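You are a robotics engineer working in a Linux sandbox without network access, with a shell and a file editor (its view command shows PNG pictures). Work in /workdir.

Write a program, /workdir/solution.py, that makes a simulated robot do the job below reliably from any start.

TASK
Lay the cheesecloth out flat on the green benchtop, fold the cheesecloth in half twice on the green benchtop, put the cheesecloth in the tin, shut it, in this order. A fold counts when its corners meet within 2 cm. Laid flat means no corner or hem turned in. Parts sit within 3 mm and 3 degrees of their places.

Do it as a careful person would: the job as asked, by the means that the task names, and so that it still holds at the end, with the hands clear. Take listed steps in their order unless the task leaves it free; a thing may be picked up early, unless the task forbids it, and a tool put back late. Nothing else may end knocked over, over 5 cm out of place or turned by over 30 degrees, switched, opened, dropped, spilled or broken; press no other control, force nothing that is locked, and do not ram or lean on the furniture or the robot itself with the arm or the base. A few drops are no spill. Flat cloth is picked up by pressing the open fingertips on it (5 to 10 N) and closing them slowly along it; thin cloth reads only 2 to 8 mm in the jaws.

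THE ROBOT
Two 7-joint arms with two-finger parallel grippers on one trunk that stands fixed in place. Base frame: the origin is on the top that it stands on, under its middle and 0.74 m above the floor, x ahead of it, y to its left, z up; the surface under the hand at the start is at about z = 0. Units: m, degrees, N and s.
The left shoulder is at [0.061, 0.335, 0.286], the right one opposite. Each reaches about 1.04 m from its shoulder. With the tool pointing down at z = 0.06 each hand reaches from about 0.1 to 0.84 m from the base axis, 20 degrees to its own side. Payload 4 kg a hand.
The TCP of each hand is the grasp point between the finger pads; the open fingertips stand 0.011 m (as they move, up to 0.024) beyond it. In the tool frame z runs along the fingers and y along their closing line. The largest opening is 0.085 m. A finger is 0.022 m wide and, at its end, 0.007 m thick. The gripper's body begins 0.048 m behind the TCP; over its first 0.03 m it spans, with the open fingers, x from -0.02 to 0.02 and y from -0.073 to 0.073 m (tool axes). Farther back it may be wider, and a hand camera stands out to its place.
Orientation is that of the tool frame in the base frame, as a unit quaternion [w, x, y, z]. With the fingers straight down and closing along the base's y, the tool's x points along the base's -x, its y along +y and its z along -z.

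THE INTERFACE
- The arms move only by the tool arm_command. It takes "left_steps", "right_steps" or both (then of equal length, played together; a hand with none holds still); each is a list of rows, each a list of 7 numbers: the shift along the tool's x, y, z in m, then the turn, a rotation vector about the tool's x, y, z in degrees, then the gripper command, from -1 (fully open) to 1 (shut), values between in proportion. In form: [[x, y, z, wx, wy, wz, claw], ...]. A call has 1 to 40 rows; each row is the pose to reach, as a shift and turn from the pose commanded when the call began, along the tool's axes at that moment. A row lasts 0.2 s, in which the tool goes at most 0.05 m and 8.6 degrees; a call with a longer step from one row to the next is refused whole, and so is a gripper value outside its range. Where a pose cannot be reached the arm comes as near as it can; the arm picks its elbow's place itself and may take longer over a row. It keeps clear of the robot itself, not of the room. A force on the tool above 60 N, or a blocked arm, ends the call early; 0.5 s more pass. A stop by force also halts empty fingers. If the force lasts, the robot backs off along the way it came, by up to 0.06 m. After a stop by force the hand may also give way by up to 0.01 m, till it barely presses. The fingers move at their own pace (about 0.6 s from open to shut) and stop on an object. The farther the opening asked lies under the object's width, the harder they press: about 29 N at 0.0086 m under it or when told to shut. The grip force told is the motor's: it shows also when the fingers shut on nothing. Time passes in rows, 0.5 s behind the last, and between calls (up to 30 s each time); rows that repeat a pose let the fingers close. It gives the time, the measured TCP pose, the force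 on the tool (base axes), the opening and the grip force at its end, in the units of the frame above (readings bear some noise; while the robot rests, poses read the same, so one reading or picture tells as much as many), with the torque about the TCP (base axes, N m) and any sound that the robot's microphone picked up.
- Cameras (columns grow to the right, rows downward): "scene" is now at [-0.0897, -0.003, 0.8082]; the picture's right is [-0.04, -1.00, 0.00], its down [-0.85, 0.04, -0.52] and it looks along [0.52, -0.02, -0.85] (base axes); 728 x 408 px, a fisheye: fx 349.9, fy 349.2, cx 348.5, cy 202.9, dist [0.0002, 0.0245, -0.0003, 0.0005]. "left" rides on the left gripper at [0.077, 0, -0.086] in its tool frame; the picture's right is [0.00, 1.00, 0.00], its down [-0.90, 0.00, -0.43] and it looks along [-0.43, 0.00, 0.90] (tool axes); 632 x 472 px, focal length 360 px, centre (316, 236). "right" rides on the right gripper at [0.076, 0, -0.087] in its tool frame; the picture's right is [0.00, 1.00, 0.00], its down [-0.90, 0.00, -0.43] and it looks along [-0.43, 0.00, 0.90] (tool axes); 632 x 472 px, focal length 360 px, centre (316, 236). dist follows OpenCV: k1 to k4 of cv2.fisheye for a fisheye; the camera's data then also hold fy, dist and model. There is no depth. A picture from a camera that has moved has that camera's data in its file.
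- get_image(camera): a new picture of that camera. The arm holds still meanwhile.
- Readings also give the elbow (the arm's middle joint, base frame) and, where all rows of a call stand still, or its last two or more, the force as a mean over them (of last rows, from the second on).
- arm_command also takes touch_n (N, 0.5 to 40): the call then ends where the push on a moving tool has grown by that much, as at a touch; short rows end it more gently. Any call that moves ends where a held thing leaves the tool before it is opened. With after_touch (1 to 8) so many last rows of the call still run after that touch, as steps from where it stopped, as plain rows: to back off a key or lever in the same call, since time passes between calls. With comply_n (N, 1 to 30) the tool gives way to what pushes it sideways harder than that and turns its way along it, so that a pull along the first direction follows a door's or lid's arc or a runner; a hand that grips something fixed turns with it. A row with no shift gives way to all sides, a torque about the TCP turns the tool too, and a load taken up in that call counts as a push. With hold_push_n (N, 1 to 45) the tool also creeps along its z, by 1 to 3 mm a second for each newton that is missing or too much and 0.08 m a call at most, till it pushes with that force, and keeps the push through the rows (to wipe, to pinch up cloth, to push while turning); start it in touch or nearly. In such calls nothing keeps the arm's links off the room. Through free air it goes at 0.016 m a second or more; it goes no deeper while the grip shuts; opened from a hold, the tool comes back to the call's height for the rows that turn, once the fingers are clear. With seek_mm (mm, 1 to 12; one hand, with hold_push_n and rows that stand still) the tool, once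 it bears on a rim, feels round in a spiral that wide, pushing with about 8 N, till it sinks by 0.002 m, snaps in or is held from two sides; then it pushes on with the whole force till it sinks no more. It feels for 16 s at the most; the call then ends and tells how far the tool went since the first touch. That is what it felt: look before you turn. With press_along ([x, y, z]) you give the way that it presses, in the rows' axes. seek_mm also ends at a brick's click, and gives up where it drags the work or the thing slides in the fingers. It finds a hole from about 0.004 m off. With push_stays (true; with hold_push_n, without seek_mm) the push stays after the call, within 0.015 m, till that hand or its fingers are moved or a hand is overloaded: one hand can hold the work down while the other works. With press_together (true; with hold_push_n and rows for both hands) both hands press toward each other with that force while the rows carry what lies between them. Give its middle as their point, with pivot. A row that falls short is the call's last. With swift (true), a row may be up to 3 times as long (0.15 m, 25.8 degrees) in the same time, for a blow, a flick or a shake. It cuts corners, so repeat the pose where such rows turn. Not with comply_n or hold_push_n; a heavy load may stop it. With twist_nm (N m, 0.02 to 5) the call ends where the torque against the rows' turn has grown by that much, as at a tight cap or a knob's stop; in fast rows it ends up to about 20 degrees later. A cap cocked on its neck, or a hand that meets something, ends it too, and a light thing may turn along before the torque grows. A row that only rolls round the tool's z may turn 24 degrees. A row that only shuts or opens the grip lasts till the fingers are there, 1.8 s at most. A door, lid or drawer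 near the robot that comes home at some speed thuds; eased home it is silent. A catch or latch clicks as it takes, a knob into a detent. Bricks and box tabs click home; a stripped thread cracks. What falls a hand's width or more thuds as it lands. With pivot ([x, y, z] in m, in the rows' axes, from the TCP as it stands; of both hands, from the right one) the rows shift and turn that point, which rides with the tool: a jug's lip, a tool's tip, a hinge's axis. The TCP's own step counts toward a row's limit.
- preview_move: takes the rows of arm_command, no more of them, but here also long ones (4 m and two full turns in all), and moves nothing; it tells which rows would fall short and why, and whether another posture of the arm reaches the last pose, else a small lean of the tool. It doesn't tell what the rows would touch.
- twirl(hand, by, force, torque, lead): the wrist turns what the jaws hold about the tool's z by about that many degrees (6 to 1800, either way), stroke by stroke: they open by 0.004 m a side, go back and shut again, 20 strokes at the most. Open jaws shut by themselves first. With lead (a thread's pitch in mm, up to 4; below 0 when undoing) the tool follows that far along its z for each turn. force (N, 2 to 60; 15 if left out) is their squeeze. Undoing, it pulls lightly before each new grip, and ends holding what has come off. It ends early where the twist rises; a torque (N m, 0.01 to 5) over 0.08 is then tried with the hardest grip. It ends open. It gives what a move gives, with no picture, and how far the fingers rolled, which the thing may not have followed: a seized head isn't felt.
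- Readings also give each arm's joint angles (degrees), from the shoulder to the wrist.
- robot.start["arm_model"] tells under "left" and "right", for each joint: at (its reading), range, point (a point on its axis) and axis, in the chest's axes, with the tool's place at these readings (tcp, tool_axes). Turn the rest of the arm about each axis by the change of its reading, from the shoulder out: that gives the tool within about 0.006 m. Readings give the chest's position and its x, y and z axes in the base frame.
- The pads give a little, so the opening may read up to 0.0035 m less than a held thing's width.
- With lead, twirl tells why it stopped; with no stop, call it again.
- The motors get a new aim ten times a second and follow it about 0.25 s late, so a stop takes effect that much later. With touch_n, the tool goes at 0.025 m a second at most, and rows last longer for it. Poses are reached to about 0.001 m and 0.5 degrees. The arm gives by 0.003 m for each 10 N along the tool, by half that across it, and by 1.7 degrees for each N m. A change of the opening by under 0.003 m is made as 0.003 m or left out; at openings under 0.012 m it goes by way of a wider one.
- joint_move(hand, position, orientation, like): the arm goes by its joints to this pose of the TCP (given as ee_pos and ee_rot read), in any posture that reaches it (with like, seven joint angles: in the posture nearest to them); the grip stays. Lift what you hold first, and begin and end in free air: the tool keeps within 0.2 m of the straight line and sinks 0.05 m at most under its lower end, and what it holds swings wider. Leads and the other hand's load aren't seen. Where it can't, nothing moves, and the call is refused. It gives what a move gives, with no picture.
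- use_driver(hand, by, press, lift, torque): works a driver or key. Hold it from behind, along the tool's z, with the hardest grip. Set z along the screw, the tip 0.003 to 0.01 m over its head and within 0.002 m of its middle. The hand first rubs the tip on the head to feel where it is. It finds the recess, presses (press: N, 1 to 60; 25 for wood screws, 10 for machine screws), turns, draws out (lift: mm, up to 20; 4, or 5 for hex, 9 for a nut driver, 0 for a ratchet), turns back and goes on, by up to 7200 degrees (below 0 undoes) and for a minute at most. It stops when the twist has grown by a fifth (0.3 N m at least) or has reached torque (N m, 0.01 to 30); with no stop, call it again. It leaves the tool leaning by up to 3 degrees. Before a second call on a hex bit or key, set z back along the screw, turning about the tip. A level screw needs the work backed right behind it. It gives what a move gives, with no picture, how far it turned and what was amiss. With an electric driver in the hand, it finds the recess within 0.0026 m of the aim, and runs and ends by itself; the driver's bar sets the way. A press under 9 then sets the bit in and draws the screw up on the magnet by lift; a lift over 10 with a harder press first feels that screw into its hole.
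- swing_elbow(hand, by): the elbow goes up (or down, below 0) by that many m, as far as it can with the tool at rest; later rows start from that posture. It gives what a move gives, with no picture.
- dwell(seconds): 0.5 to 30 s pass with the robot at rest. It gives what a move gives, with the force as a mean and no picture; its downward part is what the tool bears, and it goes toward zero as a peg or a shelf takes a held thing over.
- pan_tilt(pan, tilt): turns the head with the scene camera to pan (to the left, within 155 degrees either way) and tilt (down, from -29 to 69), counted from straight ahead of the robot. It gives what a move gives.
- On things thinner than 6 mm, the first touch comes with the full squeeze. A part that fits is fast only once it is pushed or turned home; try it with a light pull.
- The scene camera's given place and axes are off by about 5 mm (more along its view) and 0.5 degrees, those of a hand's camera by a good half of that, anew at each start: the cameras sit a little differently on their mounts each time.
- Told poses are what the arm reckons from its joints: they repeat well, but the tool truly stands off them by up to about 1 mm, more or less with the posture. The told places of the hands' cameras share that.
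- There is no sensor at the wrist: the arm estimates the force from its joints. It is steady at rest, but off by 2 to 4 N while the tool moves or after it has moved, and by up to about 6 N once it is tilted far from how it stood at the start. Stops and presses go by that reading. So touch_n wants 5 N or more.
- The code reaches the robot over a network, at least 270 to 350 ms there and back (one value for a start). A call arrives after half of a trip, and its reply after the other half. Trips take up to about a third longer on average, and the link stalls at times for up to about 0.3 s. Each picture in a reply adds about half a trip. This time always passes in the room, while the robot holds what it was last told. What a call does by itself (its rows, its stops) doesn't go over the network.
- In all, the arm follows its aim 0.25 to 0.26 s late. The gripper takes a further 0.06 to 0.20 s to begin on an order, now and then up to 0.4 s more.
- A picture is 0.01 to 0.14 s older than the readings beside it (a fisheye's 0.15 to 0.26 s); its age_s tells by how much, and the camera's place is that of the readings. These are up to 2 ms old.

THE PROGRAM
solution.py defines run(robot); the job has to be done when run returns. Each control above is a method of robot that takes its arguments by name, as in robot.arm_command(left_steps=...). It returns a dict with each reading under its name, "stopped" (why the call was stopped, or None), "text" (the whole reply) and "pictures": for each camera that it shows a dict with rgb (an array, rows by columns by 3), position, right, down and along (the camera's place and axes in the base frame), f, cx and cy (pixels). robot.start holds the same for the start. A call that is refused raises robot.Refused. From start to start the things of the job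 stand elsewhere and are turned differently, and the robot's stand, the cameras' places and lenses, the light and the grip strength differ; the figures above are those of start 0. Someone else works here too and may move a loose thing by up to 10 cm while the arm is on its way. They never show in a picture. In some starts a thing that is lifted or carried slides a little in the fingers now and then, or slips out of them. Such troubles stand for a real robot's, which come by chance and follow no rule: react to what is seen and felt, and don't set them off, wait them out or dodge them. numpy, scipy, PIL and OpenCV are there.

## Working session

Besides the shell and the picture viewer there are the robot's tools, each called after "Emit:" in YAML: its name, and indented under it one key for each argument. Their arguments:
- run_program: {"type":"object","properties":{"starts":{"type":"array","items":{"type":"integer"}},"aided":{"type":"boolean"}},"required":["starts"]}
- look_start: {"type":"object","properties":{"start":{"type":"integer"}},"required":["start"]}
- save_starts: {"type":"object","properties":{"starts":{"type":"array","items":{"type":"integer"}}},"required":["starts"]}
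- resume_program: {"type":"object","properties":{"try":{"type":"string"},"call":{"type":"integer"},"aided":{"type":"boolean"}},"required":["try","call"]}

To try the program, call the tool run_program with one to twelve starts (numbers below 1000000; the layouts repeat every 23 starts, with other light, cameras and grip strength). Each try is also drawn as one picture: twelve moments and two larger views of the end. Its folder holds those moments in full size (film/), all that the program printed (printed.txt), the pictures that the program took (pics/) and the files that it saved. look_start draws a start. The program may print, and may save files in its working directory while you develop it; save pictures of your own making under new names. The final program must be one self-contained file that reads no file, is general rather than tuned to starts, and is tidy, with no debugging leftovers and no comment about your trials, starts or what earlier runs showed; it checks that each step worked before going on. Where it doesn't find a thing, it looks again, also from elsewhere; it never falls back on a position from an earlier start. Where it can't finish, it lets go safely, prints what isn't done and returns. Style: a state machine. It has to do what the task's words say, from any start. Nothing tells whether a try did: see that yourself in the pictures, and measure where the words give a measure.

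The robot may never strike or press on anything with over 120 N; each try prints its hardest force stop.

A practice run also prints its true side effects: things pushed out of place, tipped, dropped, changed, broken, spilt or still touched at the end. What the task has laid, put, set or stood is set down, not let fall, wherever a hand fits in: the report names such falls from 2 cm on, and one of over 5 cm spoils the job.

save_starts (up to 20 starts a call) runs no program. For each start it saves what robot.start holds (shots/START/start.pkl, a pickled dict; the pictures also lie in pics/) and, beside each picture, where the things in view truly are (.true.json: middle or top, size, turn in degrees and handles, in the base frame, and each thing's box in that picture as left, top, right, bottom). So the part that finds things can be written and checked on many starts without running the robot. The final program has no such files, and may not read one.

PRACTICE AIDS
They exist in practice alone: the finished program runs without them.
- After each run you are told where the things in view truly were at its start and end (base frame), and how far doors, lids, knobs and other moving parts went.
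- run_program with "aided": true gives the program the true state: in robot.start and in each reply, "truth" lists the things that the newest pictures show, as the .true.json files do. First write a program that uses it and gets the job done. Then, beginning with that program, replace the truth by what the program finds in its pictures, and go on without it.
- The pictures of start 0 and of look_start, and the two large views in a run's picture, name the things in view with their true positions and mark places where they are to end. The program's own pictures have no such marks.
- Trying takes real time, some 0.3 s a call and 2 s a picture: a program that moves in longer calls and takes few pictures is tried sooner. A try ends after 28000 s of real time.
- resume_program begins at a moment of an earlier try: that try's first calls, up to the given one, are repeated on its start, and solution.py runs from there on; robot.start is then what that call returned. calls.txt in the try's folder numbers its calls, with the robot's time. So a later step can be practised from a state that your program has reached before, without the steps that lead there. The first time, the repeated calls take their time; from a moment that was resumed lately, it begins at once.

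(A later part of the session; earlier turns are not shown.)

View /tmp/m.png

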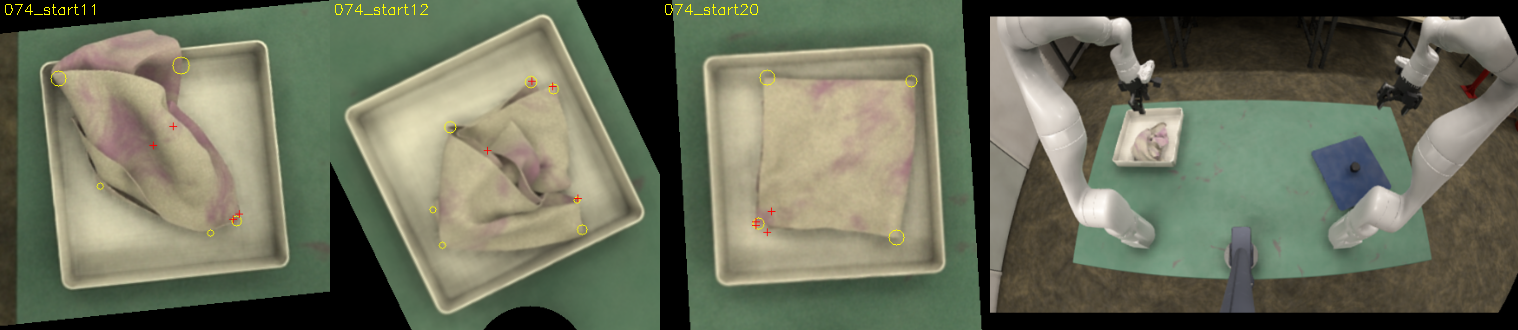

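```bash
cd /workdir; wc -l src/*; cat src/1_base.py
```

```text
  441 src/1_base.py
  480 src/2_see.py
  349 src/3_plan.py
  498 src/4_job.py
 1768 total
"""Lay the cheesecloth flat, fold it in half twice, put it in the tin and shut the tin.

The job is a state machine (class Job). Every state looks, acts, looks again and names the
next state from what it saw. Lengths are in metres and angles in degrees, in the base frame.
"""
import itertools
import math
import re
from collections import Counter
from contextlib import suppress
from dataclasses import dataclass, replace

import cv2
import numpy as np
from scipy.optimize import least_squares
from scipy.spatial.transform import Rotation

# The things
CLOTH = 0.35
TIN, TIN_RIM, TIN_FLOOR = 0.244, 0.045, 0.004
LID, LID_PLATE, LID_PLUG = 0.248, 0.011, 0.008
KNOB = 0.036

# The robot
HANDS = ("left", "right")
SIDE = {"left": 1.0, "right": -1.0}
SHOULDER = {hand: np.array([0.06, 0.33 * SIDE[hand], 0.286]) for hand in HANDS}
UPPER_ARM, FOREARM, HAND_LENGTH = 0.421, 0.314, 0.333
FINGERTIP = 0.024
WIDE = 0.085
CAMERA_MOUNT = np.array([0.077, 0.0, -0.086])
CAMERA_LEAN = 12.5
FINGER_ROW = 0.595
# Balls that cover a hand (tool axes, from the fingertips) and the fixed posts: x, y, z, radius
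HAND_BALLS = np.array([[0, 0.04, -0.08, 0.03], [0, -0.04, -0.08, 0.03], [0, 0, -0.14, 0.045],
                       [0.08, 0, -0.115, 0.03], [0, 0, -0.23, 0.05], [0, 0, -0.33, 0.055]])
POST_BALLS = np.array([[-0.11 * z, 0, z, 0.06] for z in np.arange(0, 0.7, 0.04)]
                      + [[*SHOULDER[hand][:2], z, 0.055] for hand in HANDS for z in np.arange(0, 0.33, 0.04)])


class Setback(Exception):
    """A step did not go as planned; the job looks again and carries on."""


class Lost(Setback):
    """A thing is not where it was last seen."""


class Stuck(Exception):
    """The job cannot be finished."""


# ---------------------------------------------------------------- plane geometry

def length(v):
    return float(np.linalg.norm(v))


def unit(v):
    return np.asarray(v, float) / (length(v) + 1e-12)


def heading(v):
    return math.degrees(math.atan2(v[1], v[0]))


def direction(angle):
    return np.array([math.cos(math.radians(angle)), math.sin(math.radians(angle))])


def leftward(v):
    return np.array([-v[1], v[0]])


def wrap(angle, period=360.0):
    return (angle + period / 2) % period - period / 2


def ramp(value, good, bad):
    """0 at or beyond the good value, 1 at the bad one, and more past it."""
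    return max(0.0, (value - good) / (bad - good))


def square(centre, yaw, size):
    return np.array([centre + direction(yaw + 45 + 90 * k) * size / math.sqrt(2) for k in range(4)])


def sides(polygon):
    return zip(polygon, np.roll(polygon, -1, axis=0))


def depth_inside(polygon, points):
    """How far the points lie inside a convex anticlockwise polygon; below 0 outside it."""
    return np.min([(np.asarray(points) - a) @ leftward(unit(b - a)) for a, b in sides(polygon)], axis=0)


def clearance(first, second):
    """The gap between two convex anticlockwise polygons; below 0 where they overlap."""
    return max(-((other - a) @ leftward(unit(b - a))).max()
               for one, other in ((first, second), (second, first)) for a, b in sides(one))


def anticlockwise(polygon):
    polygon = np.asarray(polygon, float)
    return polygon if cv2.contourArea(polygon.astype(np.float32), True) > 0 else polygon[::-1]


def bounding_rectangle(points):
    return anticlockwise(cv2.boxPoints(cv2.minAreaRect((np.asarray(points) * 1000).astype(np.float32))) / 1000)


@dataclass
class Box:
    """The tin or the lid: a square, with the height and the slope of its top."""
    centre: np.ndarray
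    yaw: float
    size: float
    z: float
    slope: tuple = (0.0, 0.0)

    def outline(self, margin=0.0):
        return square(self.centre, self.yaw, self.size + 2 * margin)

    def tilt(self):
        return math.degrees(math.atan(length(self.slope)))


# ---------------------------------------------------------------- poses and reach

@dataclass
class Pose:
    """Where the shut fingertips are, how the hand is turned, and how wide it is open.

    The fingers close across yaw and the camera looks toward it. The wrist leans toward
    the lean vector, by its length in degrees.
    """
    xy: np.ndarray
    z: float
    yaw: float
    gap: float
    lean: tuple = (0.0, 0.0)

    def but(self, **changes):
        return replace(self, **changes)

    def shifted(self, by, **changes):
        return replace(self, xy=self.xy + by, **changes)

    def axes(self):
        cos, sin = direction(self.yaw)
        tip_over = cv2.Rodrigues(np.radians([-self.lean[1], self.lean[0], 0.0]))[0]
        return tip_over @ np.array([[-cos, -sin, 0], [-sin, cos, 0], [0, 0, -1]])

    def tip(self):
        return np.array([*self.xy, self.z])

    def tcp(self):
        return self.tip() - FINGERTIP * self.axes()[:, 2]

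    def wrist(self):
        return self.tip() - HAND_LENGTH * self.axes()[:, 2]

    def balls(self):
        return np.column_stack([self.tip() + HAND_BALLS[:, :3] @ self.axes().T, HAND_BALLS[:, 3]])


def retreat(gap):
    """How far the fingertips draw back as they open."""
    return 0.013 * (gap / WIDE) ** 2.3


def between(start, end, share, pivot=None):
    """The pose at that share of the way: on a line, or on an arc round the pivot."""
    def mix(a, b):
        return np.asarray(a, float) * (1 - share) + np.asarray(b, float) * share
    xy = mix(start.xy, end.xy)
    if pivot is not None:
        a, b = start.xy - pivot, end.xy - pivot
        xy = pivot + mix(length(a), length(b)) * direction(mix(heading(a), heading(b)))
    return Pose(xy, float(mix(start.z, end.z)), float(mix(start.yaw, end.yaw)), end.gap, mix(start.lean, end.lean))


def easiest_yaw(hand, xy):
    """The yaw that puts the last joint in the middle of its range."""
    return heading(xy - SHOULDER[hand][:2]) - 180


def yaw_choices(hand, xy, yaw, period):
    """All yaws within the last joint's range that equal this one up to the period."""
    middle = easiest_yaw(hand, xy)
    first = middle - 170 + (yaw - middle + 170) % period
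    return list(np.arange(first, middle + 170, period))


def elbow_of(hand, wrist):
    """Where the elbow is when it stands as high as it can."""
    reach = wrist - SHOULDER[hand]
    span, radius = length(reach), length(reach[:2])
    cos = (UPPER_ARM ** 2 + span ** 2 - FOREARM ** 2) / (2 * UPPER_ARM * span)
    pitch = math.atan2(reach[2], radius) + math.acos(max(-1.0, min(1.0, cos)))
    return SHOULDER[hand] + UPPER_ARM * np.array([*(unit(reach[:2]) * math.cos(pitch)), math.sin(pitch)])


def angle_between(first, second):
    return math.degrees(math.acos(np.clip(unit(first) @ unit(second), -1, 1)))


def plain_posture(hand, pose):
    """The joint angles for a pose with the elbow up and the arm in one upright plane."""
    wrist = pose.wrist()
    elbow, out = elbow_of(hand, wrist), unit(wrist[:2] - SHOULDER[hand][:2])
    upper = elbow - SHOULDER[hand]
    return [-SIDE[hand] * heading(out), heading((upper[2], upper[:2] @ out)), 0.0, angle_between(upper, wrist - elbow),
            0.0, angle_between(wrist - elbow, pose.tip() - wrist), SIDE[hand] * float(easiest_yaw(hand, wrist[:2]) - pose.yaw)]


def limb_balls(*joints):
    return np.array([[*point, 0.05] for a, b in zip(joints, joints[1:]) for point in np.linspace(a, b, 10)])


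def ball_gap(first, second):
    apart = np.linalg.norm(first[:, None, :3] - second[None, :, :3], axis=2)
    return float((apart - first[:, None, 3] - second[None, :, 3]).min())


def strain(hand, pose):
    """How hard a pose is for the arm: 0 is easy, and over 1 is out of reach."""
    wrist = pose.wrist()
    reach = wrist - SHOULDER[hand]
    bend = angle_between(wrist - elbow_of(hand, wrist), pose.tip() - wrist)
    roll = abs(pose.yaw - easiest_yaw(hand, wrist[:2]))
    return max(ramp(length(reach), 0.275, 0.25), ramp(length(reach), 0.68, 0.725), ramp(length(reach[:2]), 0.22, 0.12),
               ramp(bend, 104, 115), ramp(roll, 135, 166), ramp(ball_gap(pose.balls(), POST_BALLS), 0.055, 0.02))


def arm_balls(hand, pose):
    return np.vstack([pose.balls(), limb_balls(SHOULDER[hand], elbow_of(hand, pose.wrist()), pose.wrist())])


def crowding(first, second):
    """How near the balls of two arms come to each other: 0 is well apart, and over 1 too near."""
    return ramp(ball_gap(first, second), 0.08, 0.035)


def total(costs):
    """The cost of several demands together; without end where one of them cannot be met."""
    return sum(cost ** 2 for cost in costs) if max(costs) < 1 else math.inf


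def eased(hand, pose, level_fingers=True):
    """The pose, leaned as far as helps the arm, and its cost. Level fingers keep equal height."""
    best = strain(hand, pose), pose
    way = direction(pose.yaw) if level_fingers else unit(pose.xy - SHOULDER[hand][:2])
    for angle in (5, -5, 10, -10, 15, -15, 20, -20):
        if best[0] <= abs(angle) * 0.015:
            break
        leaned = pose.but(lean=np.add(pose.lean, way * angle))
        cost = strain(hand, leaned) + abs(angle) * 0.015
        if cost < best[0]:
            best = cost, leaned
    return best


def eased_together(poses, stiffness):
    """The poses of one hand or both, leaned with level fingers as far as helps the arms, and the cost of it all.

    The stiffness is the cost of a degree of lean.
    """
    choices = []
    for hand, pose in poses.items():
        leaned = [(angle, pose.but(lean=np.add(pose.lean, direction(pose.yaw) * angle))) for angle in range(-24, 25, 6)]
        rated = [(strain(hand, each) + abs(angle) * stiffness, each) for angle, each in leaned]
        choices.append([(cost, arm_balls(hand, each), each) for cost, each in rated if cost < 1])
    options = []
    for choice in itertools.product(*choices):
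        costs, balls, leaned = zip(*choice)
        options.append((total([*costs, *(crowding(*pair) for pair in itertools.combinations(balls, 2))]), dict(zip(poses, leaned))))
    return min(options, key=lambda option: option[0], default=(math.inf, poses))


def easiest(hand, pose, period, level_fingers=True):
    """The eased pose with the best of the yaws that equal this one up to the period, and its cost."""
    return min((eased(hand, pose.but(yaw=yaw), level_fingers) for yaw in yaw_choices(hand, pose.xy, pose.yaw, period)),
               key=lambda option: option[0])


def viewpoint(hand, target, height, yaw=0.0, period=30.0):
    """The easiest pose from which the hand's camera looks straight down on the target, and its cost."""
    options = []
    for choice, lower in itertools.product(yaw_choices(hand, target, yaw, period), (0.0, 0.05, 0.1)):
        pose = Pose(np.zeros(2), 0.0, choice, WIDE, direction(choice) * CAMERA_LEAN)
        camera = pose.tcp() + pose.axes() @ CAMERA_MOUNT
        pose = pose.but(xy=target - camera[:2], z=height - lower - camera[2])
        options.append((strain(hand, pose) + 6 * lower + abs(choice - easiest_yaw(hand, target)) / 1000, pose))
    return min(options, key=lambda option: option[0])


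def rest_pose(hand, swing=25):
    """Out of the way: swung to its own side by that angle."""
    xy = SHOULDER[hand][:2] + 0.38 * direction(swing * SIDE[hand])
    return Pose(xy, 0.22, easiest_yaw(hand, xy) - 0.6 * swing * SIDE[hand], WIDE)


# ---------------------------------------------------------------- motion

@dataclass
class Leg:
    """One stretch of a move: where the hands go, how far a row takes them, and its fewest rows."""
    poses: dict
    step: float = 0.04
    rows: int = 1
    arc: bool = False


class Arms:
    """Moves the hands and keeps their newest readings."""

    def __init__(self, robot):
        self.robot = robot
        self.gap = {hand: WIDE for hand in HANDS}
        self.take(robot.start)

    def take(self, reading):
        self.reading = reading
        self.pose = {hand: self.measured(hand) for hand in HANDS}

    def frame(self, hand):
        w, x, y, z = self.reading[hand + "_ee_rot"]
        return np.array(self.reading[hand + "_ee_pos"]), Rotation.from_quat([x, y, z, w]).as_matrix()

    def measured(self, hand):
        tcp, axes = self.frame(hand)
        tip = tcp + FINGERTIP * axes[:, 2]
        lean = unit(-axes[:2, 2]) * math.degrees(math.acos(min(1.0, -axes[2, 2])))
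        upright = cv2.Rodrigues(np.radians([lean[1], -lean[0], 0.0]))[0] @ axes
        expected = easiest_yaw(hand, tip[:2]) - SIDE[hand] * self.reading[hand + "_joint angles"][6]
        yaw = expected + wrap(heading(-upright[:2, 0]) - expected)
        return Pose(tip[:2], tip[2], yaw, self.gap[hand], lean)

    def opening(self, hand):
        return self.reading[hand + "_opening"]

    def balls(self, hand):
        pose = self.pose[hand]
        return np.vstack([pose.balls(), limb_balls(SHOULDER[hand], self.reading[hand + "_elbow"], pose.wrist())])

    def all(self, hands=HANDS, **changes):
        return {hand: self.pose[hand].but(**changes) for hand in hands}

    def send(self, path, **options):
        """Play up to 40 rows of poses in one call; returns why it stopped, if it did."""
        steps = {}
        for hand in path[0]:
            tcp, axes = self.frame(hand)
            steps[hand + "_steps"] = [
                [*map(float, axes.T @ (row[hand].tcp() - tcp)),
                 *map(float, Rotation.from_matrix(axes.T @ row[hand].axes()).as_rotvec(degrees=True)),
                 1 - 2 * min(row[hand].gap, WIDE) / WIDE] for row in path]
        reading = self.robot.arm_command(**steps, **options)
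        last = re.search(r"row (\d+)", reading["stopped"] or "")
        done = min(int(last.group(1)), len(path)) if last else len(path)
        self.gap.update({hand: pose.gap for hand, pose in path[done - 1].items()})
        self.take(reading)
        return done, reading["stopped"]

    def rows(self, legs):
        """The legs cut into rows, each with the number of its leg."""
        now = {hand: self.pose[hand] for leg in legs for hand in leg.poses}
        path = []
        for number, leg in enumerate(legs):
            goal = {**now, **leg.poses}
            pivot = {hand: SHOULDER[hand][:2] if leg.arc else None for hand in now}
            count = leg.rows
            for hand in leg.poses:
                way = [between(now[hand], goal[hand], k / 6, pivot[hand]).tcp() for k in range(7)]
                turn = abs(goal[hand].yaw - now[hand].yaw) + length(np.subtract(goal[hand].lean, now[hand].lean))
                far = 6 * np.linalg.norm(np.diff(way, axis=0), axis=1).max()
                count = max(count, math.ceil(far / leg.step - 0.05), math.ceil(turn / 8))
            path += [(number, {hand: between(now[hand], goal[hand], k / count, pivot[hand]) for hand in now})
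                     for k in range(1, count + 1)]
            now = goal
        return path

    def move(self, *legs, touch=None, watch=False, within=0.02):
        """Follow the legs. Returns False where a touch, or with watch a lost load, ended it early."""
        legs = [leg if isinstance(leg, Leg) else Leg(leg) for leg in legs]
        goal = {hand: pose for leg in legs for hand, pose in leg.poses.items()}
        path, hitches = self.rows(legs), 0
        while path:
            done, stopped = self.send([row for _, row in path[:40]], **({"touch_n": touch} if touch else {}))
            lost = bool(stopped) and "left the tool" in stopped
            if stopped and (watch if lost else touch):
                return False
            hitches += bool(stopped)
            if hitches > 3 or (stopped and not lost):
                raise Setback("a move was stopped: " + stopped)
            number, row = path[done - 1]
            path = path[done:]
            if stopped or (path and any(length(row[hand].tip() - self.pose[hand].tip()) > 0.004 for hand in row)):
                hitches += not stopped
                legs = legs[path[0][0] if path else number:]
                path = self.rows(legs)
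        for hand, pose in goal.items():
            if not self.reached(hand, pose, within):
                raise Setback(f"the {hand} hand fell short of its pose")
        return True

    def reached(self, hand, pose, within=0.02):
        return length(pose.tip() - self.pose[hand].tip()) < within and abs(pose.yaw - self.pose[hand].yaw) < 10

    def twisted(self, hand):
        """Whether the arm has strayed from its plain posture, where joints run into their stops."""
        plain = plain_posture(hand, self.pose[hand])
        return abs(self.reading[hand + "_joint angles"][0] - plain[0]) > 30

    def go_by_joints(self, hand, pose):
        x, y, z, w = map(float, Rotation.from_matrix(pose.axes()).as_quat())
        self.take(self.robot.joint_move(hand=hand, position=list(map(float, pose.tcp())), orientation=[w, x, y, z],
                                        like=plain_posture(hand, pose)))

    def travel(self, poses, height=0.13):
        """Go up, across and down to these poses. An arm that is twisted or held up goes by its joints."""
        up = {hand: self.pose[hand].but(z=max(self.pose[hand].z, height)) for hand in poses}
        over = {hand: pose.but(z=max(pose.z, height)) for hand, pose in poses.items()}
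        direct = {hand: pose for hand, pose in over.items() if not self.twisted(hand)}
        if not all(self.reached(hand, pose, 0.005) for hand, pose in over.items()):
            with suppress(Setback):
                self.move(up, Leg({**up, **direct}, step=0.045, arc=True))
        for hand in list(poses) * 2:
            if self.twisted(hand) or not self.reached(hand, over[hand]):
                with suppress(self.robot.Refused):
                    self.go_by_joints(hand, over[hand])
        for hand, pose in over.items():
            if not self.reached(hand, pose, 0.05):
                raise Setback(f"the {hand} arm found no way to its pose")
        if any(pose.z < height or pose.gap != self.gap[hand] for hand, pose in poses.items()):
            self.move(Leg(poses, rows=2), within=0.05)

    def lift(self, hands, by):
        """Straight up; this also takes the give of a press out of the arms."""
        self.move({hand: self.pose[hand].but(z=self.pose[hand].z + by) for hand in hands}, within=1.0)
```

```bash
cd /workdir; cat src/2_see.py
```

```text
# ---------------------------------------------------------------- pictures

def disc(radius):
    size = 2 * int(round(radius)) + 1
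    return cv2.getStructuringElement(cv2.MORPH_ELLIPSE, (size, size))


def morph(mask, operation, radius):
    return cv2.morphologyEx(mask.astype(np.uint8), operation, disc(radius)).astype(bool)


def largest_contour(mask):
    contours = cv2.findContours(mask.astype(np.uint8), cv2.RETR_EXTERNAL, cv2.CHAIN_APPROX_NONE)[0]
    return max(contours, key=cv2.contourArea)[:, 0] if contours else None


class Colours:
    """What each pixel shows, from its log(G/R), log(G/B) and log(R) relative to the benchtop's."""

    def __init__(self, values, valid):
        self.values, self.valid = values, valid
        self.not_red, self.not_blue, self.light = np.moveaxis(values, -1, 0)
        bright = self.light > 0.62
        self.green = valid & ~bright & (self.not_red > -0.15) & (self.not_blue > -0.14)
        self.blue = valid & ~self.green & (self.not_blue - 0.6 * self.not_red < -0.11) & (self.not_red > -0.34)
        self.warm = valid & ~self.blue & (bright | (self.not_red < -0.17))
        self.pale = self.warm & (self.light > 0.25)


class Grid:
    """A square raster on a level plane."""

    def __init__(self, centre, reach, step):
        self.step, self.origin = step, np.asarray(centre) - reach
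        ticks = np.arange(0, 2 * reach, step)
        self.points = np.stack(np.meshgrid(ticks, ticks), axis=-1) + self.origin

    def world(self, cells):
        return self.origin + np.asarray(cells, float) * self.step

    def cells(self, points):
        return np.round((np.asarray(points) - self.origin) / self.step).astype(np.int32)

    def fill(self, polygon):
        mask = np.zeros(self.points.shape[:2], np.uint8)
        return cv2.fillPoly(mask, [self.cells(polygon)], 1).astype(bool)


class View:
    """One picture, with its camera's pose and the parts of the robot that may hide things."""

    def __init__(self, picture, bench_colour, robot_balls, on_hand):
        self.lens, self.robot_balls = picture, robot_balls
        self.told_position = np.array(picture["position"], float)
        self.told_axes = np.array([picture[name] for name in ("right", "down", "along")], float).T
        self.correct(np.zeros(6))
        red, green, blue = np.moveaxis(np.log(cv2.GaussianBlur(np.float32(picture["rgb"]), (0, 0), 0.7) + 3), -1, 0)
        values = np.stack([green - red, green - blue, red], axis=-1)
        valid = np.ones(red.shape, bool)
        if on_hand:
            valid[int(FINGER_ROW * len(valid)):] = False
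        self.bench_colour = self.find_bench_colour(values[valid][::5], bench_colour)
        self.colours = Colours(np.float32(values - self.bench_colour), valid)

    @staticmethod
    def find_bench_colour(samples, known):
        if known is None:
            lit = samples[samples[:, 2] > math.log(35)]
            greenness = lit[:, 0] + lit[:, 1]
            known = np.median(lit[greenness >= np.percentile(greenness, 90)], axis=0)
        alike = np.abs(samples[:, :2] - known[:2]).max(axis=1) < 0.07
        return np.median(samples[alike], axis=0) if alike.mean() > 0.05 else known

    def correct(self, error):
        """Allow for the way that the camera sits on its mount: a shift and a turn in its own axes."""
        self.position = self.told_position + self.told_axes @ error[:3]
        self.axes = self.told_axes @ Rotation.from_rotvec(error[3:]).as_matrix()

    def pixels(self, points, z):
        lens = self.lens
        x, y, depth = np.moveaxis((np.insert(points, 2, z, axis=-1) - self.position) @ self.axes, -1, 0)
        if lens.get("model") == "fisheye":
            radius = np.hypot(x, y) + 1e-9
            angle = np.arctan2(radius, depth)
            scale = angle * (1 + sum(k * angle ** (2 * n + 2) for n, k in enumerate(lens["dist"]))) / radius
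        else:
            scale = 1 / np.maximum(depth, 1e-3)
        return np.stack([lens["cx"] + lens["f"] * x * scale, lens["cy"] + lens.get("fy", lens["f"]) * y * scale], -1)

    def on_plane(self, pixels, z, slope=(0.0, 0.0), through=(0.0, 0.0)):
        """Where the rays of a hand camera's pixels meet a plane."""
        lens = self.lens
        rays = np.insert((pixels - [lens["cx"], lens["cy"]]) / lens["f"], 2, 1.0, axis=-1) @ self.axes.T
        normal = np.array([-slope[0], -slope[1], 1.0])
        reach = (np.array([*through, z]) - self.position) @ normal / (rays @ normal)
        return self.position[:2] + rays[..., :2] * reach[..., None]

    def shadow(self, point, z):
        """Where the line of sight through a point meets the level z, and how much it magnifies."""
        scale = (self.position[2] - z) / (self.position[2] - point[2])
        return self.position[:2] + (point[:2] - self.position[:2]) * scale, scale

    def cover(self, box, margin):
        """The part of the benchtop that a box hides."""
        base = box.outline(margin)
        top = [self.shadow(np.array([*corner, box.z]), 0.0)[0] for corner in base]
        return cv2.convexHull(np.vstack([base, top]).astype(np.float32))[:, 0]

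    def sample(self, points, z):
        where = self.pixels(points, z).astype(np.float32)
        valid = cv2.remap(self.colours.valid.astype(np.float32), where, None, cv2.INTER_LINEAR) > 0.99
        return Colours(cv2.remap(self.colours.values, where, None, cv2.INTER_LINEAR), valid)

    def from_above(self, grid, z):
        """The picture as seen from straight above, without what the robot hides."""
        seen = self.sample(grid.points, z)
        hidden = np.zeros(seen.valid.shape, np.uint8)
        for ball in self.robot_balls[self.robot_balls[:, 2] < self.position[2] - 0.12]:
            centre, scale = self.shadow(ball, z)
            radius = (1.15 * ball[3] + 0.005) * scale / grid.step
            cv2.circle(hidden, tuple(map(int, grid.cells(centre))), int(radius), 1, -1)
        return Colours(seen.values, seen.valid & (hidden == 0))


def mount_error(views, boxes):
    """How a hand camera sits on its mount, found by matching the benchtop between its pictures."""
    grid = Grid(np.mean([view.position[:2] for view in views], axis=0), 0.42, 0.0015)
    patch, play = 24, 9
    marks, usable = [], []
    for view in views:
        seen = view.from_above(grid, 0.0)
        bench = morph(morph(seen.green, cv2.MORPH_CLOSE, 7), cv2.MORPH_ERODE, 4) & seen.valid
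        for box in boxes:
            bench &= ~grid.fill(view.cover(box, 0.02))
        usable.append(cv2.erode(bench.astype(np.uint8), np.ones((2 * patch + 1,) * 2, np.uint8), borderValue=0))
        stains = cv2.GaussianBlur(np.ascontiguousarray(seen.not_red), (0, 0), 1.0)
        marks.append(stains - cv2.GaussianBlur(stains, (0, 0), 8))
    matches = []
    for i, j in itertools.combinations(range(len(views)), 2):
        pairs, edge = [], patch + play
        for row, column in itertools.product(range(edge, len(grid.points) - edge, 16), repeat=2):
            if usable[i][row, column] and usable[j][row, column]:
                fit = cv2.matchTemplate(marks[j][row - edge:row + edge + 1, column - edge:column + edge + 1],
                                        marks[i][row - patch:row + patch + 1, column - patch:column + patch + 1],
                                        cv2.TM_CCOEFF_NORMED)
                _, best, _, (x, y) = cv2.minMaxLoc(fit)
                if best > 0.7 and 0 < x < 2 * play and 0 < y < 2 * play:
                    fine = [(a - b) / (2 * (a + b - 2 * best) - 1e-9)
                            for a, b in ((fit[y, x - 1], fit[y, x + 1]), (fit[y - 1, x], fit[y + 1, x]))]
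                    pairs.append([[column, row], [column + x - play + fine[0], row + y - play + fine[1]]])
        if pairs:
            places = grid.world(pairs)
            matches.append((i, j, views[i].pixels(places[:, 0], 0.0), views[j].pixels(places[:, 1], 0.0)))
    usual = np.array([0.003] * 3 + [0.005] * 3)

    def misfit(scaled):
        for view in views:
            view.correct(scaled * usual)
        apart = [(views[i].on_plane(a, 0.0) - views[j].on_plane(b, 0.0)).ravel() / 0.001 for i, j, a, b in matches]
        return np.concatenate(apart + [scaled])

    return least_squares(misfit, np.zeros(6), loss="soft_l1").x * usual


# ---------------------------------------------------------------- finding the bench, the tin and the lid

def find_bench(view):
    grid = Grid((0.3, 0.0), 1.1, 0.004)
    green = morph(view.from_above(grid, 0.0).green, cv2.MORPH_OPEN, 4)
    _, labels, stats, _ = cv2.connectedComponentsWithStats(green.astype(np.uint8))
    large = np.flatnonzero(stats[:, cv2.CC_STAT_AREA] * grid.step ** 2 > 0.01)
    cells = np.argwhere(np.isin(labels, large) & green)[:, ::-1]
    return bounding_rectangle(grid.world(cells)) if len(cells) * grid.step ** 2 > 0.2 else None


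def refine_bench(bench, views):
    """Move each side of the benchtop's outline onto the edge that the hand camera sees."""
    lines, across = [], np.arange(-0.04, 0.04, 0.001)
    for a, b in sides(bench):
        out, shares, offsets = -leftward(unit(b - a)), [], []
        along = np.linspace(0.03, 0.97, 120)
        for view in views:
            seen = view.sample((a + np.outer(along, b - a))[:, None] + across[:, None] * out, 0.0)
            floor = ~seen.green & ~seen.blue & ~seen.pale
            clean = seen.valid.all(axis=1) & seen.green[:, :8].all(axis=1) & (floor[:, -8:].mean(axis=1) > 0.7)
            shares += list(along[clean])
            offsets += list(across[0] + 0.001 * seen.green[clean].sum(axis=1))
        start = slope = 0.0
        if len(offsets) >= 15:
            start, slope = least_squares(lambda p: np.append(p[0] + p[1] * np.array(shares) - offsets, p[1] * 0.1),
                                         [np.median(offsets), 0.0], loss="cauchy", f_scale=0.002).x
        lines.append((a + start * out, b + (start + slope) * out))
    return np.array([crossing(lines[k - 1], lines[k]) for k in range(4)])


def crossing(first, second):
    (a, b), (c, d) = first, second
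    return a + (b - a) * np.linalg.solve(np.column_stack([b - a, c - d]), c - a)[0]


def search_box(view, is_lid, near, reach, z):
    """The best place for the lid or the tin within reach of a point, or None where nothing fits."""
    size = LID if is_lid else TIN
    grid = Grid(near, reach + 0.22, 0.004)
    seen = view.from_above(grid, z)
    own = seen.blue if is_lid else seen.pale
    inside = np.float32(own) - seen.green - (seen.pale if is_lid else seen.blue)
    outside = np.float32(seen.green) - own
    seen_at_all = np.float32(seen.valid)
    stamp, best = Grid((0.0, 0.0), 0.202, 0.004), (0.0, None)
    allowed = np.linalg.norm(grid.points - near, axis=-1) < reach
    for yaw in np.arange(0, 90, 5.0):
        body = np.float32(stamp.fill(square(np.zeros(2), yaw, size)))
        ring = stamp.fill(square(np.zeros(2), yaw, size + 0.04)) - body
        body, ring = body / body.sum(), ring / ring.sum()
        score = cv2.filter2D(inside, -1, body) + 0.6 * cv2.filter2D(outside, -1, ring)
        score /= 0.3 + 0.7 * cv2.filter2D(seen_at_all, -1, body)
        _, top, _, cell = cv2.minMaxLoc(score * allowed)
        if top > best[0]:
            best = top, Box(grid.world(cell), yaw, size, z)
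    return best[1] if best[0] > 0.75 else None


def fit_box(view, guess, is_lid):
    """Fit the rim of the tin, or the lid's plate with its height and slope, to a close picture."""
    colours = view.colours
    own = morph(colours.blue if is_lid else colours.valid & ~colours.green & ~colours.blue, cv2.MORPH_OPEN, 2)
    other = morph(colours.valid & ~own if is_lid else colours.green, cv2.MORPH_OPEN, 2)
    border = (own & morph(other, cv2.MORPH_DILATE, 1)) | (other & morph(own, cv2.MORPH_DILATE, 1))
    pixels = np.argwhere(border)[:, ::-1].astype(float)

    def box_of(p):
        return replace(guess, centre=p[:2], yaw=math.degrees(p[2]), z=p[3], slope=p[4:6])

    def local(p, chosen):
        box = box_of(p)
        places = view.on_plane(chosen, box.z, box.slope, box.centre) - box.centre
        ahead = direction(box.yaw)
        return np.column_stack([places @ way * math.hypot(1, way @ box.slope) for way in (ahead, leftward(ahead))])

    def misfit(p, chosen):
        freedom = np.array([0.02, 0.02, 0.02]) if is_lid else np.array([20.0, 20.0, 20.0])
        return np.append(np.abs(local(p, chosen)).max(axis=1) - guess.size / 2, (p[3:] - [guess.z, 0, 0]) * freedom)

    p = np.array([*guess.centre, math.radians(guess.yaw), guess.z, 0.0, 0.0])
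    for band in (0.03, 0.012, 0.004, 0.003):
        place = np.abs(local(p, pixels))
        chosen = pixels[(np.abs(place.max(axis=1) - guess.size / 2) < band) & (place.min(axis=1) < 0.105)]
        if len(chosen) < 150:
            return None
        p = least_squares(misfit, p, args=(chosen,), loss="soft_l1", f_scale=band / 5, x_scale="jac").x
    place = local(p, chosen)
    on_each_axis = [np.sum(np.abs(place[:, k]) > np.abs(place[:, 1 - k])) for k in (0, 1)]
    return box_of(p) if min(on_each_axis) > 60 else None


# ---------------------------------------------------------------- finding the cloth

@dataclass
class Tip:
    """A point of the cloth's outline that may be a corner."""
    xy: np.ndarray
    inward: float
    opening: float
    arc: float
    merit: float


class Cloth:
    """The cloth's silhouette in one picture."""

    def __init__(self, grid, seen, contour):
        self.grid, self.seen = grid, seen
        points = anticlockwise(grid.world(contour))
        self.mask = grid.fill(points)
        self.area = cv2.contourArea(points.astype(np.float32))
        self.centre = grid.points[self.mask].mean(axis=0)
        self.whole = not (morph(self.mask, cv2.MORPH_DILATE, 3) & ~seen.valid).any()
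        run = np.append(0, np.cumsum([length(b - a) for a, b in sides(points)]))
        even = np.arange(0, run[-1], 0.002)
        points = np.column_stack([np.interp(even, run[:-1], points[:, k], period=run[-1]) for k in (0, 1)])
        self.outline = (np.roll(points, 1, axis=0) + points + np.roll(points, -1, axis=0)) / 3
        self.girth = 0.002 * len(self.outline)

    def angles(self, span):
        """At each point of the outline, the heading of the stretch ahead and the inner angle."""
        ahead, behind = (np.roll(self.outline, shift, axis=0) - self.outline for shift in (-span, span))
        forward = np.degrees(np.arctan2(ahead[:, 1], ahead[:, 0]))
        return forward, (np.degrees(np.arctan2(behind[:, 1], behind[:, 0])) - forward) % 360

    def tips(self):
        """The points where the outline juts out; sharp right angles have the most merit."""
        (_, fine), (forward, middle), (_, coarse) = (self.angles(span) for span in (4, 12, 24))
        blend, found = (fine + middle) / 2, []
        for k in np.flatnonzero(middle < 150):
            if blend[k] <= blend.take(range(k - 8, k + 9), mode="wrap").min():
                merit = 1 - ramp(fine[k], 110, 175) - abs(middle[k] - 92) / 120 - abs(coarse[k] - 90) / 150
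                found.append(Tip(self.outline[k], forward[k] + middle[k] / 2, middle[k], 0.002 * k, merit))
        return sorted(found, key=lambda tip: -tip.merit)

    def corners(self):
        """The corners of the four-sided figure that fits the outline, from the hems next to them."""
        corners = bounding_rectangle(self.outline)
        for band, stretch in ((0.04, 1.0), (0.015, 1.0), (0.007, 0.13)):
            hems = []
            for a, b in sides(corners):
                ahead = unit(b - a)
                along, across = (self.outline - a) @ ahead, (self.outline - a) @ leftward(ahead)
                near = (np.abs(across) < band) & (along > 0.025) & (along < length(b - a) - 0.025)
                hems.append([self.line(near & (np.abs(along - end) < stretch), (a, b)) for end in (0, length(b - a))])
            corners = np.array([crossing(hems[k - 1][1], hems[k][0]) for k in range(4)])
        return corners

    def line(self, chosen, otherwise):
        if chosen.sum() < 15:
            return otherwise
        fit = cv2.fitLine(np.float32(self.outline[chosen] * 1000), cv2.DIST_L1, 0, 0.01, 0.01)[:, 0]
        return fit[2:] / 1000, fit[2:] / 1000 + fit[:2]

    def blunting(self, corners):
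        """How far each of these corners lies from the outline."""
        return np.array([np.linalg.norm(self.outline - corner, axis=1).min() for corner in corners])

    def waviness(self, corners):
        """How far the outline strays from the four-sided figure."""
        return float(np.abs(depth_inside(corners, self.outline)).max())

    def shaped(self, long_side, short_side):
        """The corners if the silhouette is a rectangle, but for turned corners, with sides in these ranges."""
        if not self.whole or self.area < 0.9 * long_side[0] * short_side[0]:
            return None
        try:
            corners = self.corners()
        except np.linalg.LinAlgError:
            return None
        lengths = np.array([length(b - a) for a, b in sides(corners)])
        lengths = lengths if lengths[::2].sum() > lengths[1::2].sum() else np.roll(lengths, 1)
        sized = all(low < side < high for side, (low, high) in zip(lengths, (long_side, short_side) * 2))
        skew = abs(length(corners[0] - corners[2]) - length(corners[1] - corners[3]))
        return corners if sized and skew < 0.03 and self.blunting(corners).max() < 0.045 else None

    def flaws(self, corners):
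        """Where the outline falls short of the rectangle: points on the rectangle, with the outward heading."""
        found = [(corner, heading(unit(corner - corners[k - 1]) + unit(corner - corners[(k + 1) % 4])))
                 for k, corner in enumerate(corners) if self.blunting(corners)[k] > 0.012]
        for a, b in sides(corners):
            hem = np.linspace(a + 0.04 * unit(b - a), b - 0.04 * unit(b - a), 30)
            missing = self.blunting(hem)
            if missing.max() > 0.011:
                found.append((hem[missing.argmax()], heading(b - a) - 90))
        return found

    def creases(self, margin):
        """Where the cloth shades itself, more than the margin inside its outline."""
        light = cv2.GaussianBlur(np.ascontiguousarray(self.seen.light), (0, 0), 1.2)
        shade = cv2.morphologyEx(light, cv2.MORPH_BLACKHAT, disc(10))
        return self.grid.points[(shade > 0.13) & morph(self.mask, cv2.MORPH_ERODE, margin / self.grid.step)]


def find_cloth(view, grid, bench, boxes, z=0.002):
    """The largest pale thing on the benchtop that is none of the boxes."""
    seen = view.from_above(grid, z)
    cell = 0.001 / grid.step
    free = morph(grid.fill(bench), cv2.MORPH_DILATE, 4 * cell) | (seen.light > 0.4)
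    free &= depth_inside(bench, grid.points) > -0.12
    for box in boxes:
        free &= ~grid.fill(view.cover(box, 0.005))
    core = morph(seen.pale & free, cv2.MORPH_OPEN, 2)
    near_core = morph(core, cv2.MORPH_CLOSE, 10 * cell) | morph(core, cv2.MORPH_DILATE, 2 * cell)
    contour = largest_contour(near_core & seen.warm & free & (grid.fill(bench) | seen.pale))
    if contour is None or cv2.contourArea(contour) * grid.step ** 2 < 0.003:
        return None
    return Cloth(grid, seen, contour)


def find_cloth_in_tin(view, tin):
    """The cloth on the tin's floor, which it is redder or yellower than."""
    grid = Grid(tin.centre, 0.19, 0.001)
    seen = view.from_above(grid, TIN_FLOOR + 0.005)
    floor = grid.fill(tin.outline(-0.008)) & seen.valid
    warmth = cv2.GaussianBlur(seen.not_blue - 1.2 * seen.not_red, (0, 0), 2)
    levels = np.uint8(np.clip(warmth[floor] * 400, 0, 255))
    low, high = np.percentile(levels, (10, 75))
    contour = largest_contour(morph(floor & (warmth * 400 > (low + high) / 2), cv2.MORPH_OPEN, 6))
    if high - low < 14 or contour is None or cv2.contourArea(contour) * grid.step ** 2 < 0.003:
        return None
    return Cloth(grid, seen, contour)


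class Eyes:
    """Takes the pictures and keeps track of the benchtop, the tin and the lid."""

    def __init__(self, robot, arms):
        self.robot, self.arms = robot, arms
        self.bench_colour, self.mount = {}, {}
        self.bench = self.tin = self.lid = self.hand = None

    def view(self, camera):
        picture = self.robot.get_image(camera=camera)["pictures"][camera]
        balls = np.vstack([POST_BALLS[POST_BALLS[:, 2] < 0.33], *map(self.arms.balls, HANDS)])
        view = View(picture, self.bench_colour.get(camera), balls, camera in HANDS)
        view.correct(self.mount.get(camera, np.zeros(6)))
        self.bench_colour.setdefault(camera, view.bench_colour)
        return view

    def overviews(self):
        """Scene pictures with the arms out of the way, from one direction of the head after another."""
        self.arms.travel({hand: rest_pose(hand, 65) for hand in HANDS})
        for pan, tilt in ((0, 62), (30, 55), (-30, 55), (0, 45)):
            self.arms.take(self.robot.pan_tilt(pan=pan, tilt=tilt))
            yield self.view("scene")

    def look_down(self, target, height, yaw=0.0, period=30.0, hand=None):
        """A picture from straight above the target, by the calibrated hand if that reaches."""
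        options = {each: viewpoint(each, target, height, yaw, period) for each in ([hand] if hand else HANDS)}
        hand = min(options, key=lambda each: options[each][0] - 0.7 * (each == self.hand))
        self.arms.travel({each: options[each][1] if each == hand else rest_pose(each) for each in HANDS})
        return self.view(hand)

    def survey(self):
        """Find the benchtop, the tin and the lid in the scene camera's pictures."""
        tin = lid = None
        for view in self.overviews():
            self.bench = find_bench(view) if self.bench is None else self.bench
            if self.bench is not None:
                tin = tin or search_box(view, False, self.bench.mean(axis=0), 0.65, TIN_RIM / 2)
                lid = lid or search_box(view, True, self.bench.mean(axis=0), 0.65, LID_PLATE)
            if lid and self.tin and clearance(lid.outline(), self.tin.outline()) < 0:
                tin = self.tin
            if tin and lid:
                self.tin, self.lid = replace(tin, z=TIN_RIM), lid
                return
        raise Setback("the benchtop, the tin or the lid is not to be seen")

    def calibrate(self):
        """Learn how the camera of the hand nearest to the tin sits, and where the benchtop ends."""
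        hand = self.hand = min(HANDS, key=lambda each: abs(length(self.tin.centre - SHOULDER[each][:2]) - 0.4))
        middle = np.array([0.38, 0.08 * SIDE[hand]])
        easy = easiest_yaw(hand, middle)
        views = [self.look_down(middle + shift, height, easy + turn, 360.0, hand) for shift, height, turn in (
            ((0.04, 0.0), 0.55, 85 * SIDE[hand]), ((-0.04, 0.0), 0.38, 0.0), ((0.0, 0.08 * SIDE[hand]), 0.5, -85 * SIDE[hand]))]
        self.mount[hand] = mount_error(views, [self.tin, self.lid])
        for view in views:
            view.correct(self.mount[hand])
        self.bench = refine_bench(self.bench, views)

    def measure(self, box, is_lid, hand):
        """The tin or the lid as a close picture shows it, and that picture."""
        for _ in range(3):
            view = self.look_down(box.centre, box.z + 0.42, box.yaw, 90.0, hand)
            found = search_box(view, is_lid, box.centre, 0.14, box.z)
            if found is None:
                break
            aimed, box = length(found.centre - box.centre) < 0.04, found
            fitted = fit_box(view, found, is_lid)
            if fitted and aimed:
                lies_flat = is_lid and abs(fitted.z - LID_PLATE) < 0.005 and fitted.tilt() < 1.5
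                return replace(fitted, z=LID_PLATE, slope=(0.0, 0.0)) if lies_flat else fitted, view
        raise Lost("the lid is not where it was" if is_lid else "the tin is not where it was")

    def boxes_moved(self, view):
        """Whether bare benchtop shows where the tin or the lid should be."""
        for box in (self.tin, self.lid):
            grid = Grid(box.centre, 0.18, 0.004)
            if view.from_above(grid, box.z).green[grid.fill(box.outline(-0.02))].mean() > 0.04:
                return True
        return False

    def cloth_in(self, view, centre, reach, step):
        return find_cloth(view, Grid(centre, reach, step), self.bench, [self.tin, self.lid])

    def search_cloth(self):
        """Where the scene camera sees the cloth on the benchtop, or None."""
        for view in self.overviews():
            cloth = self.cloth_in(view, self.bench.mean(axis=0), 0.75, 0.002)
            if cloth and cloth.area > 0.008:
                return cloth
        return None
```

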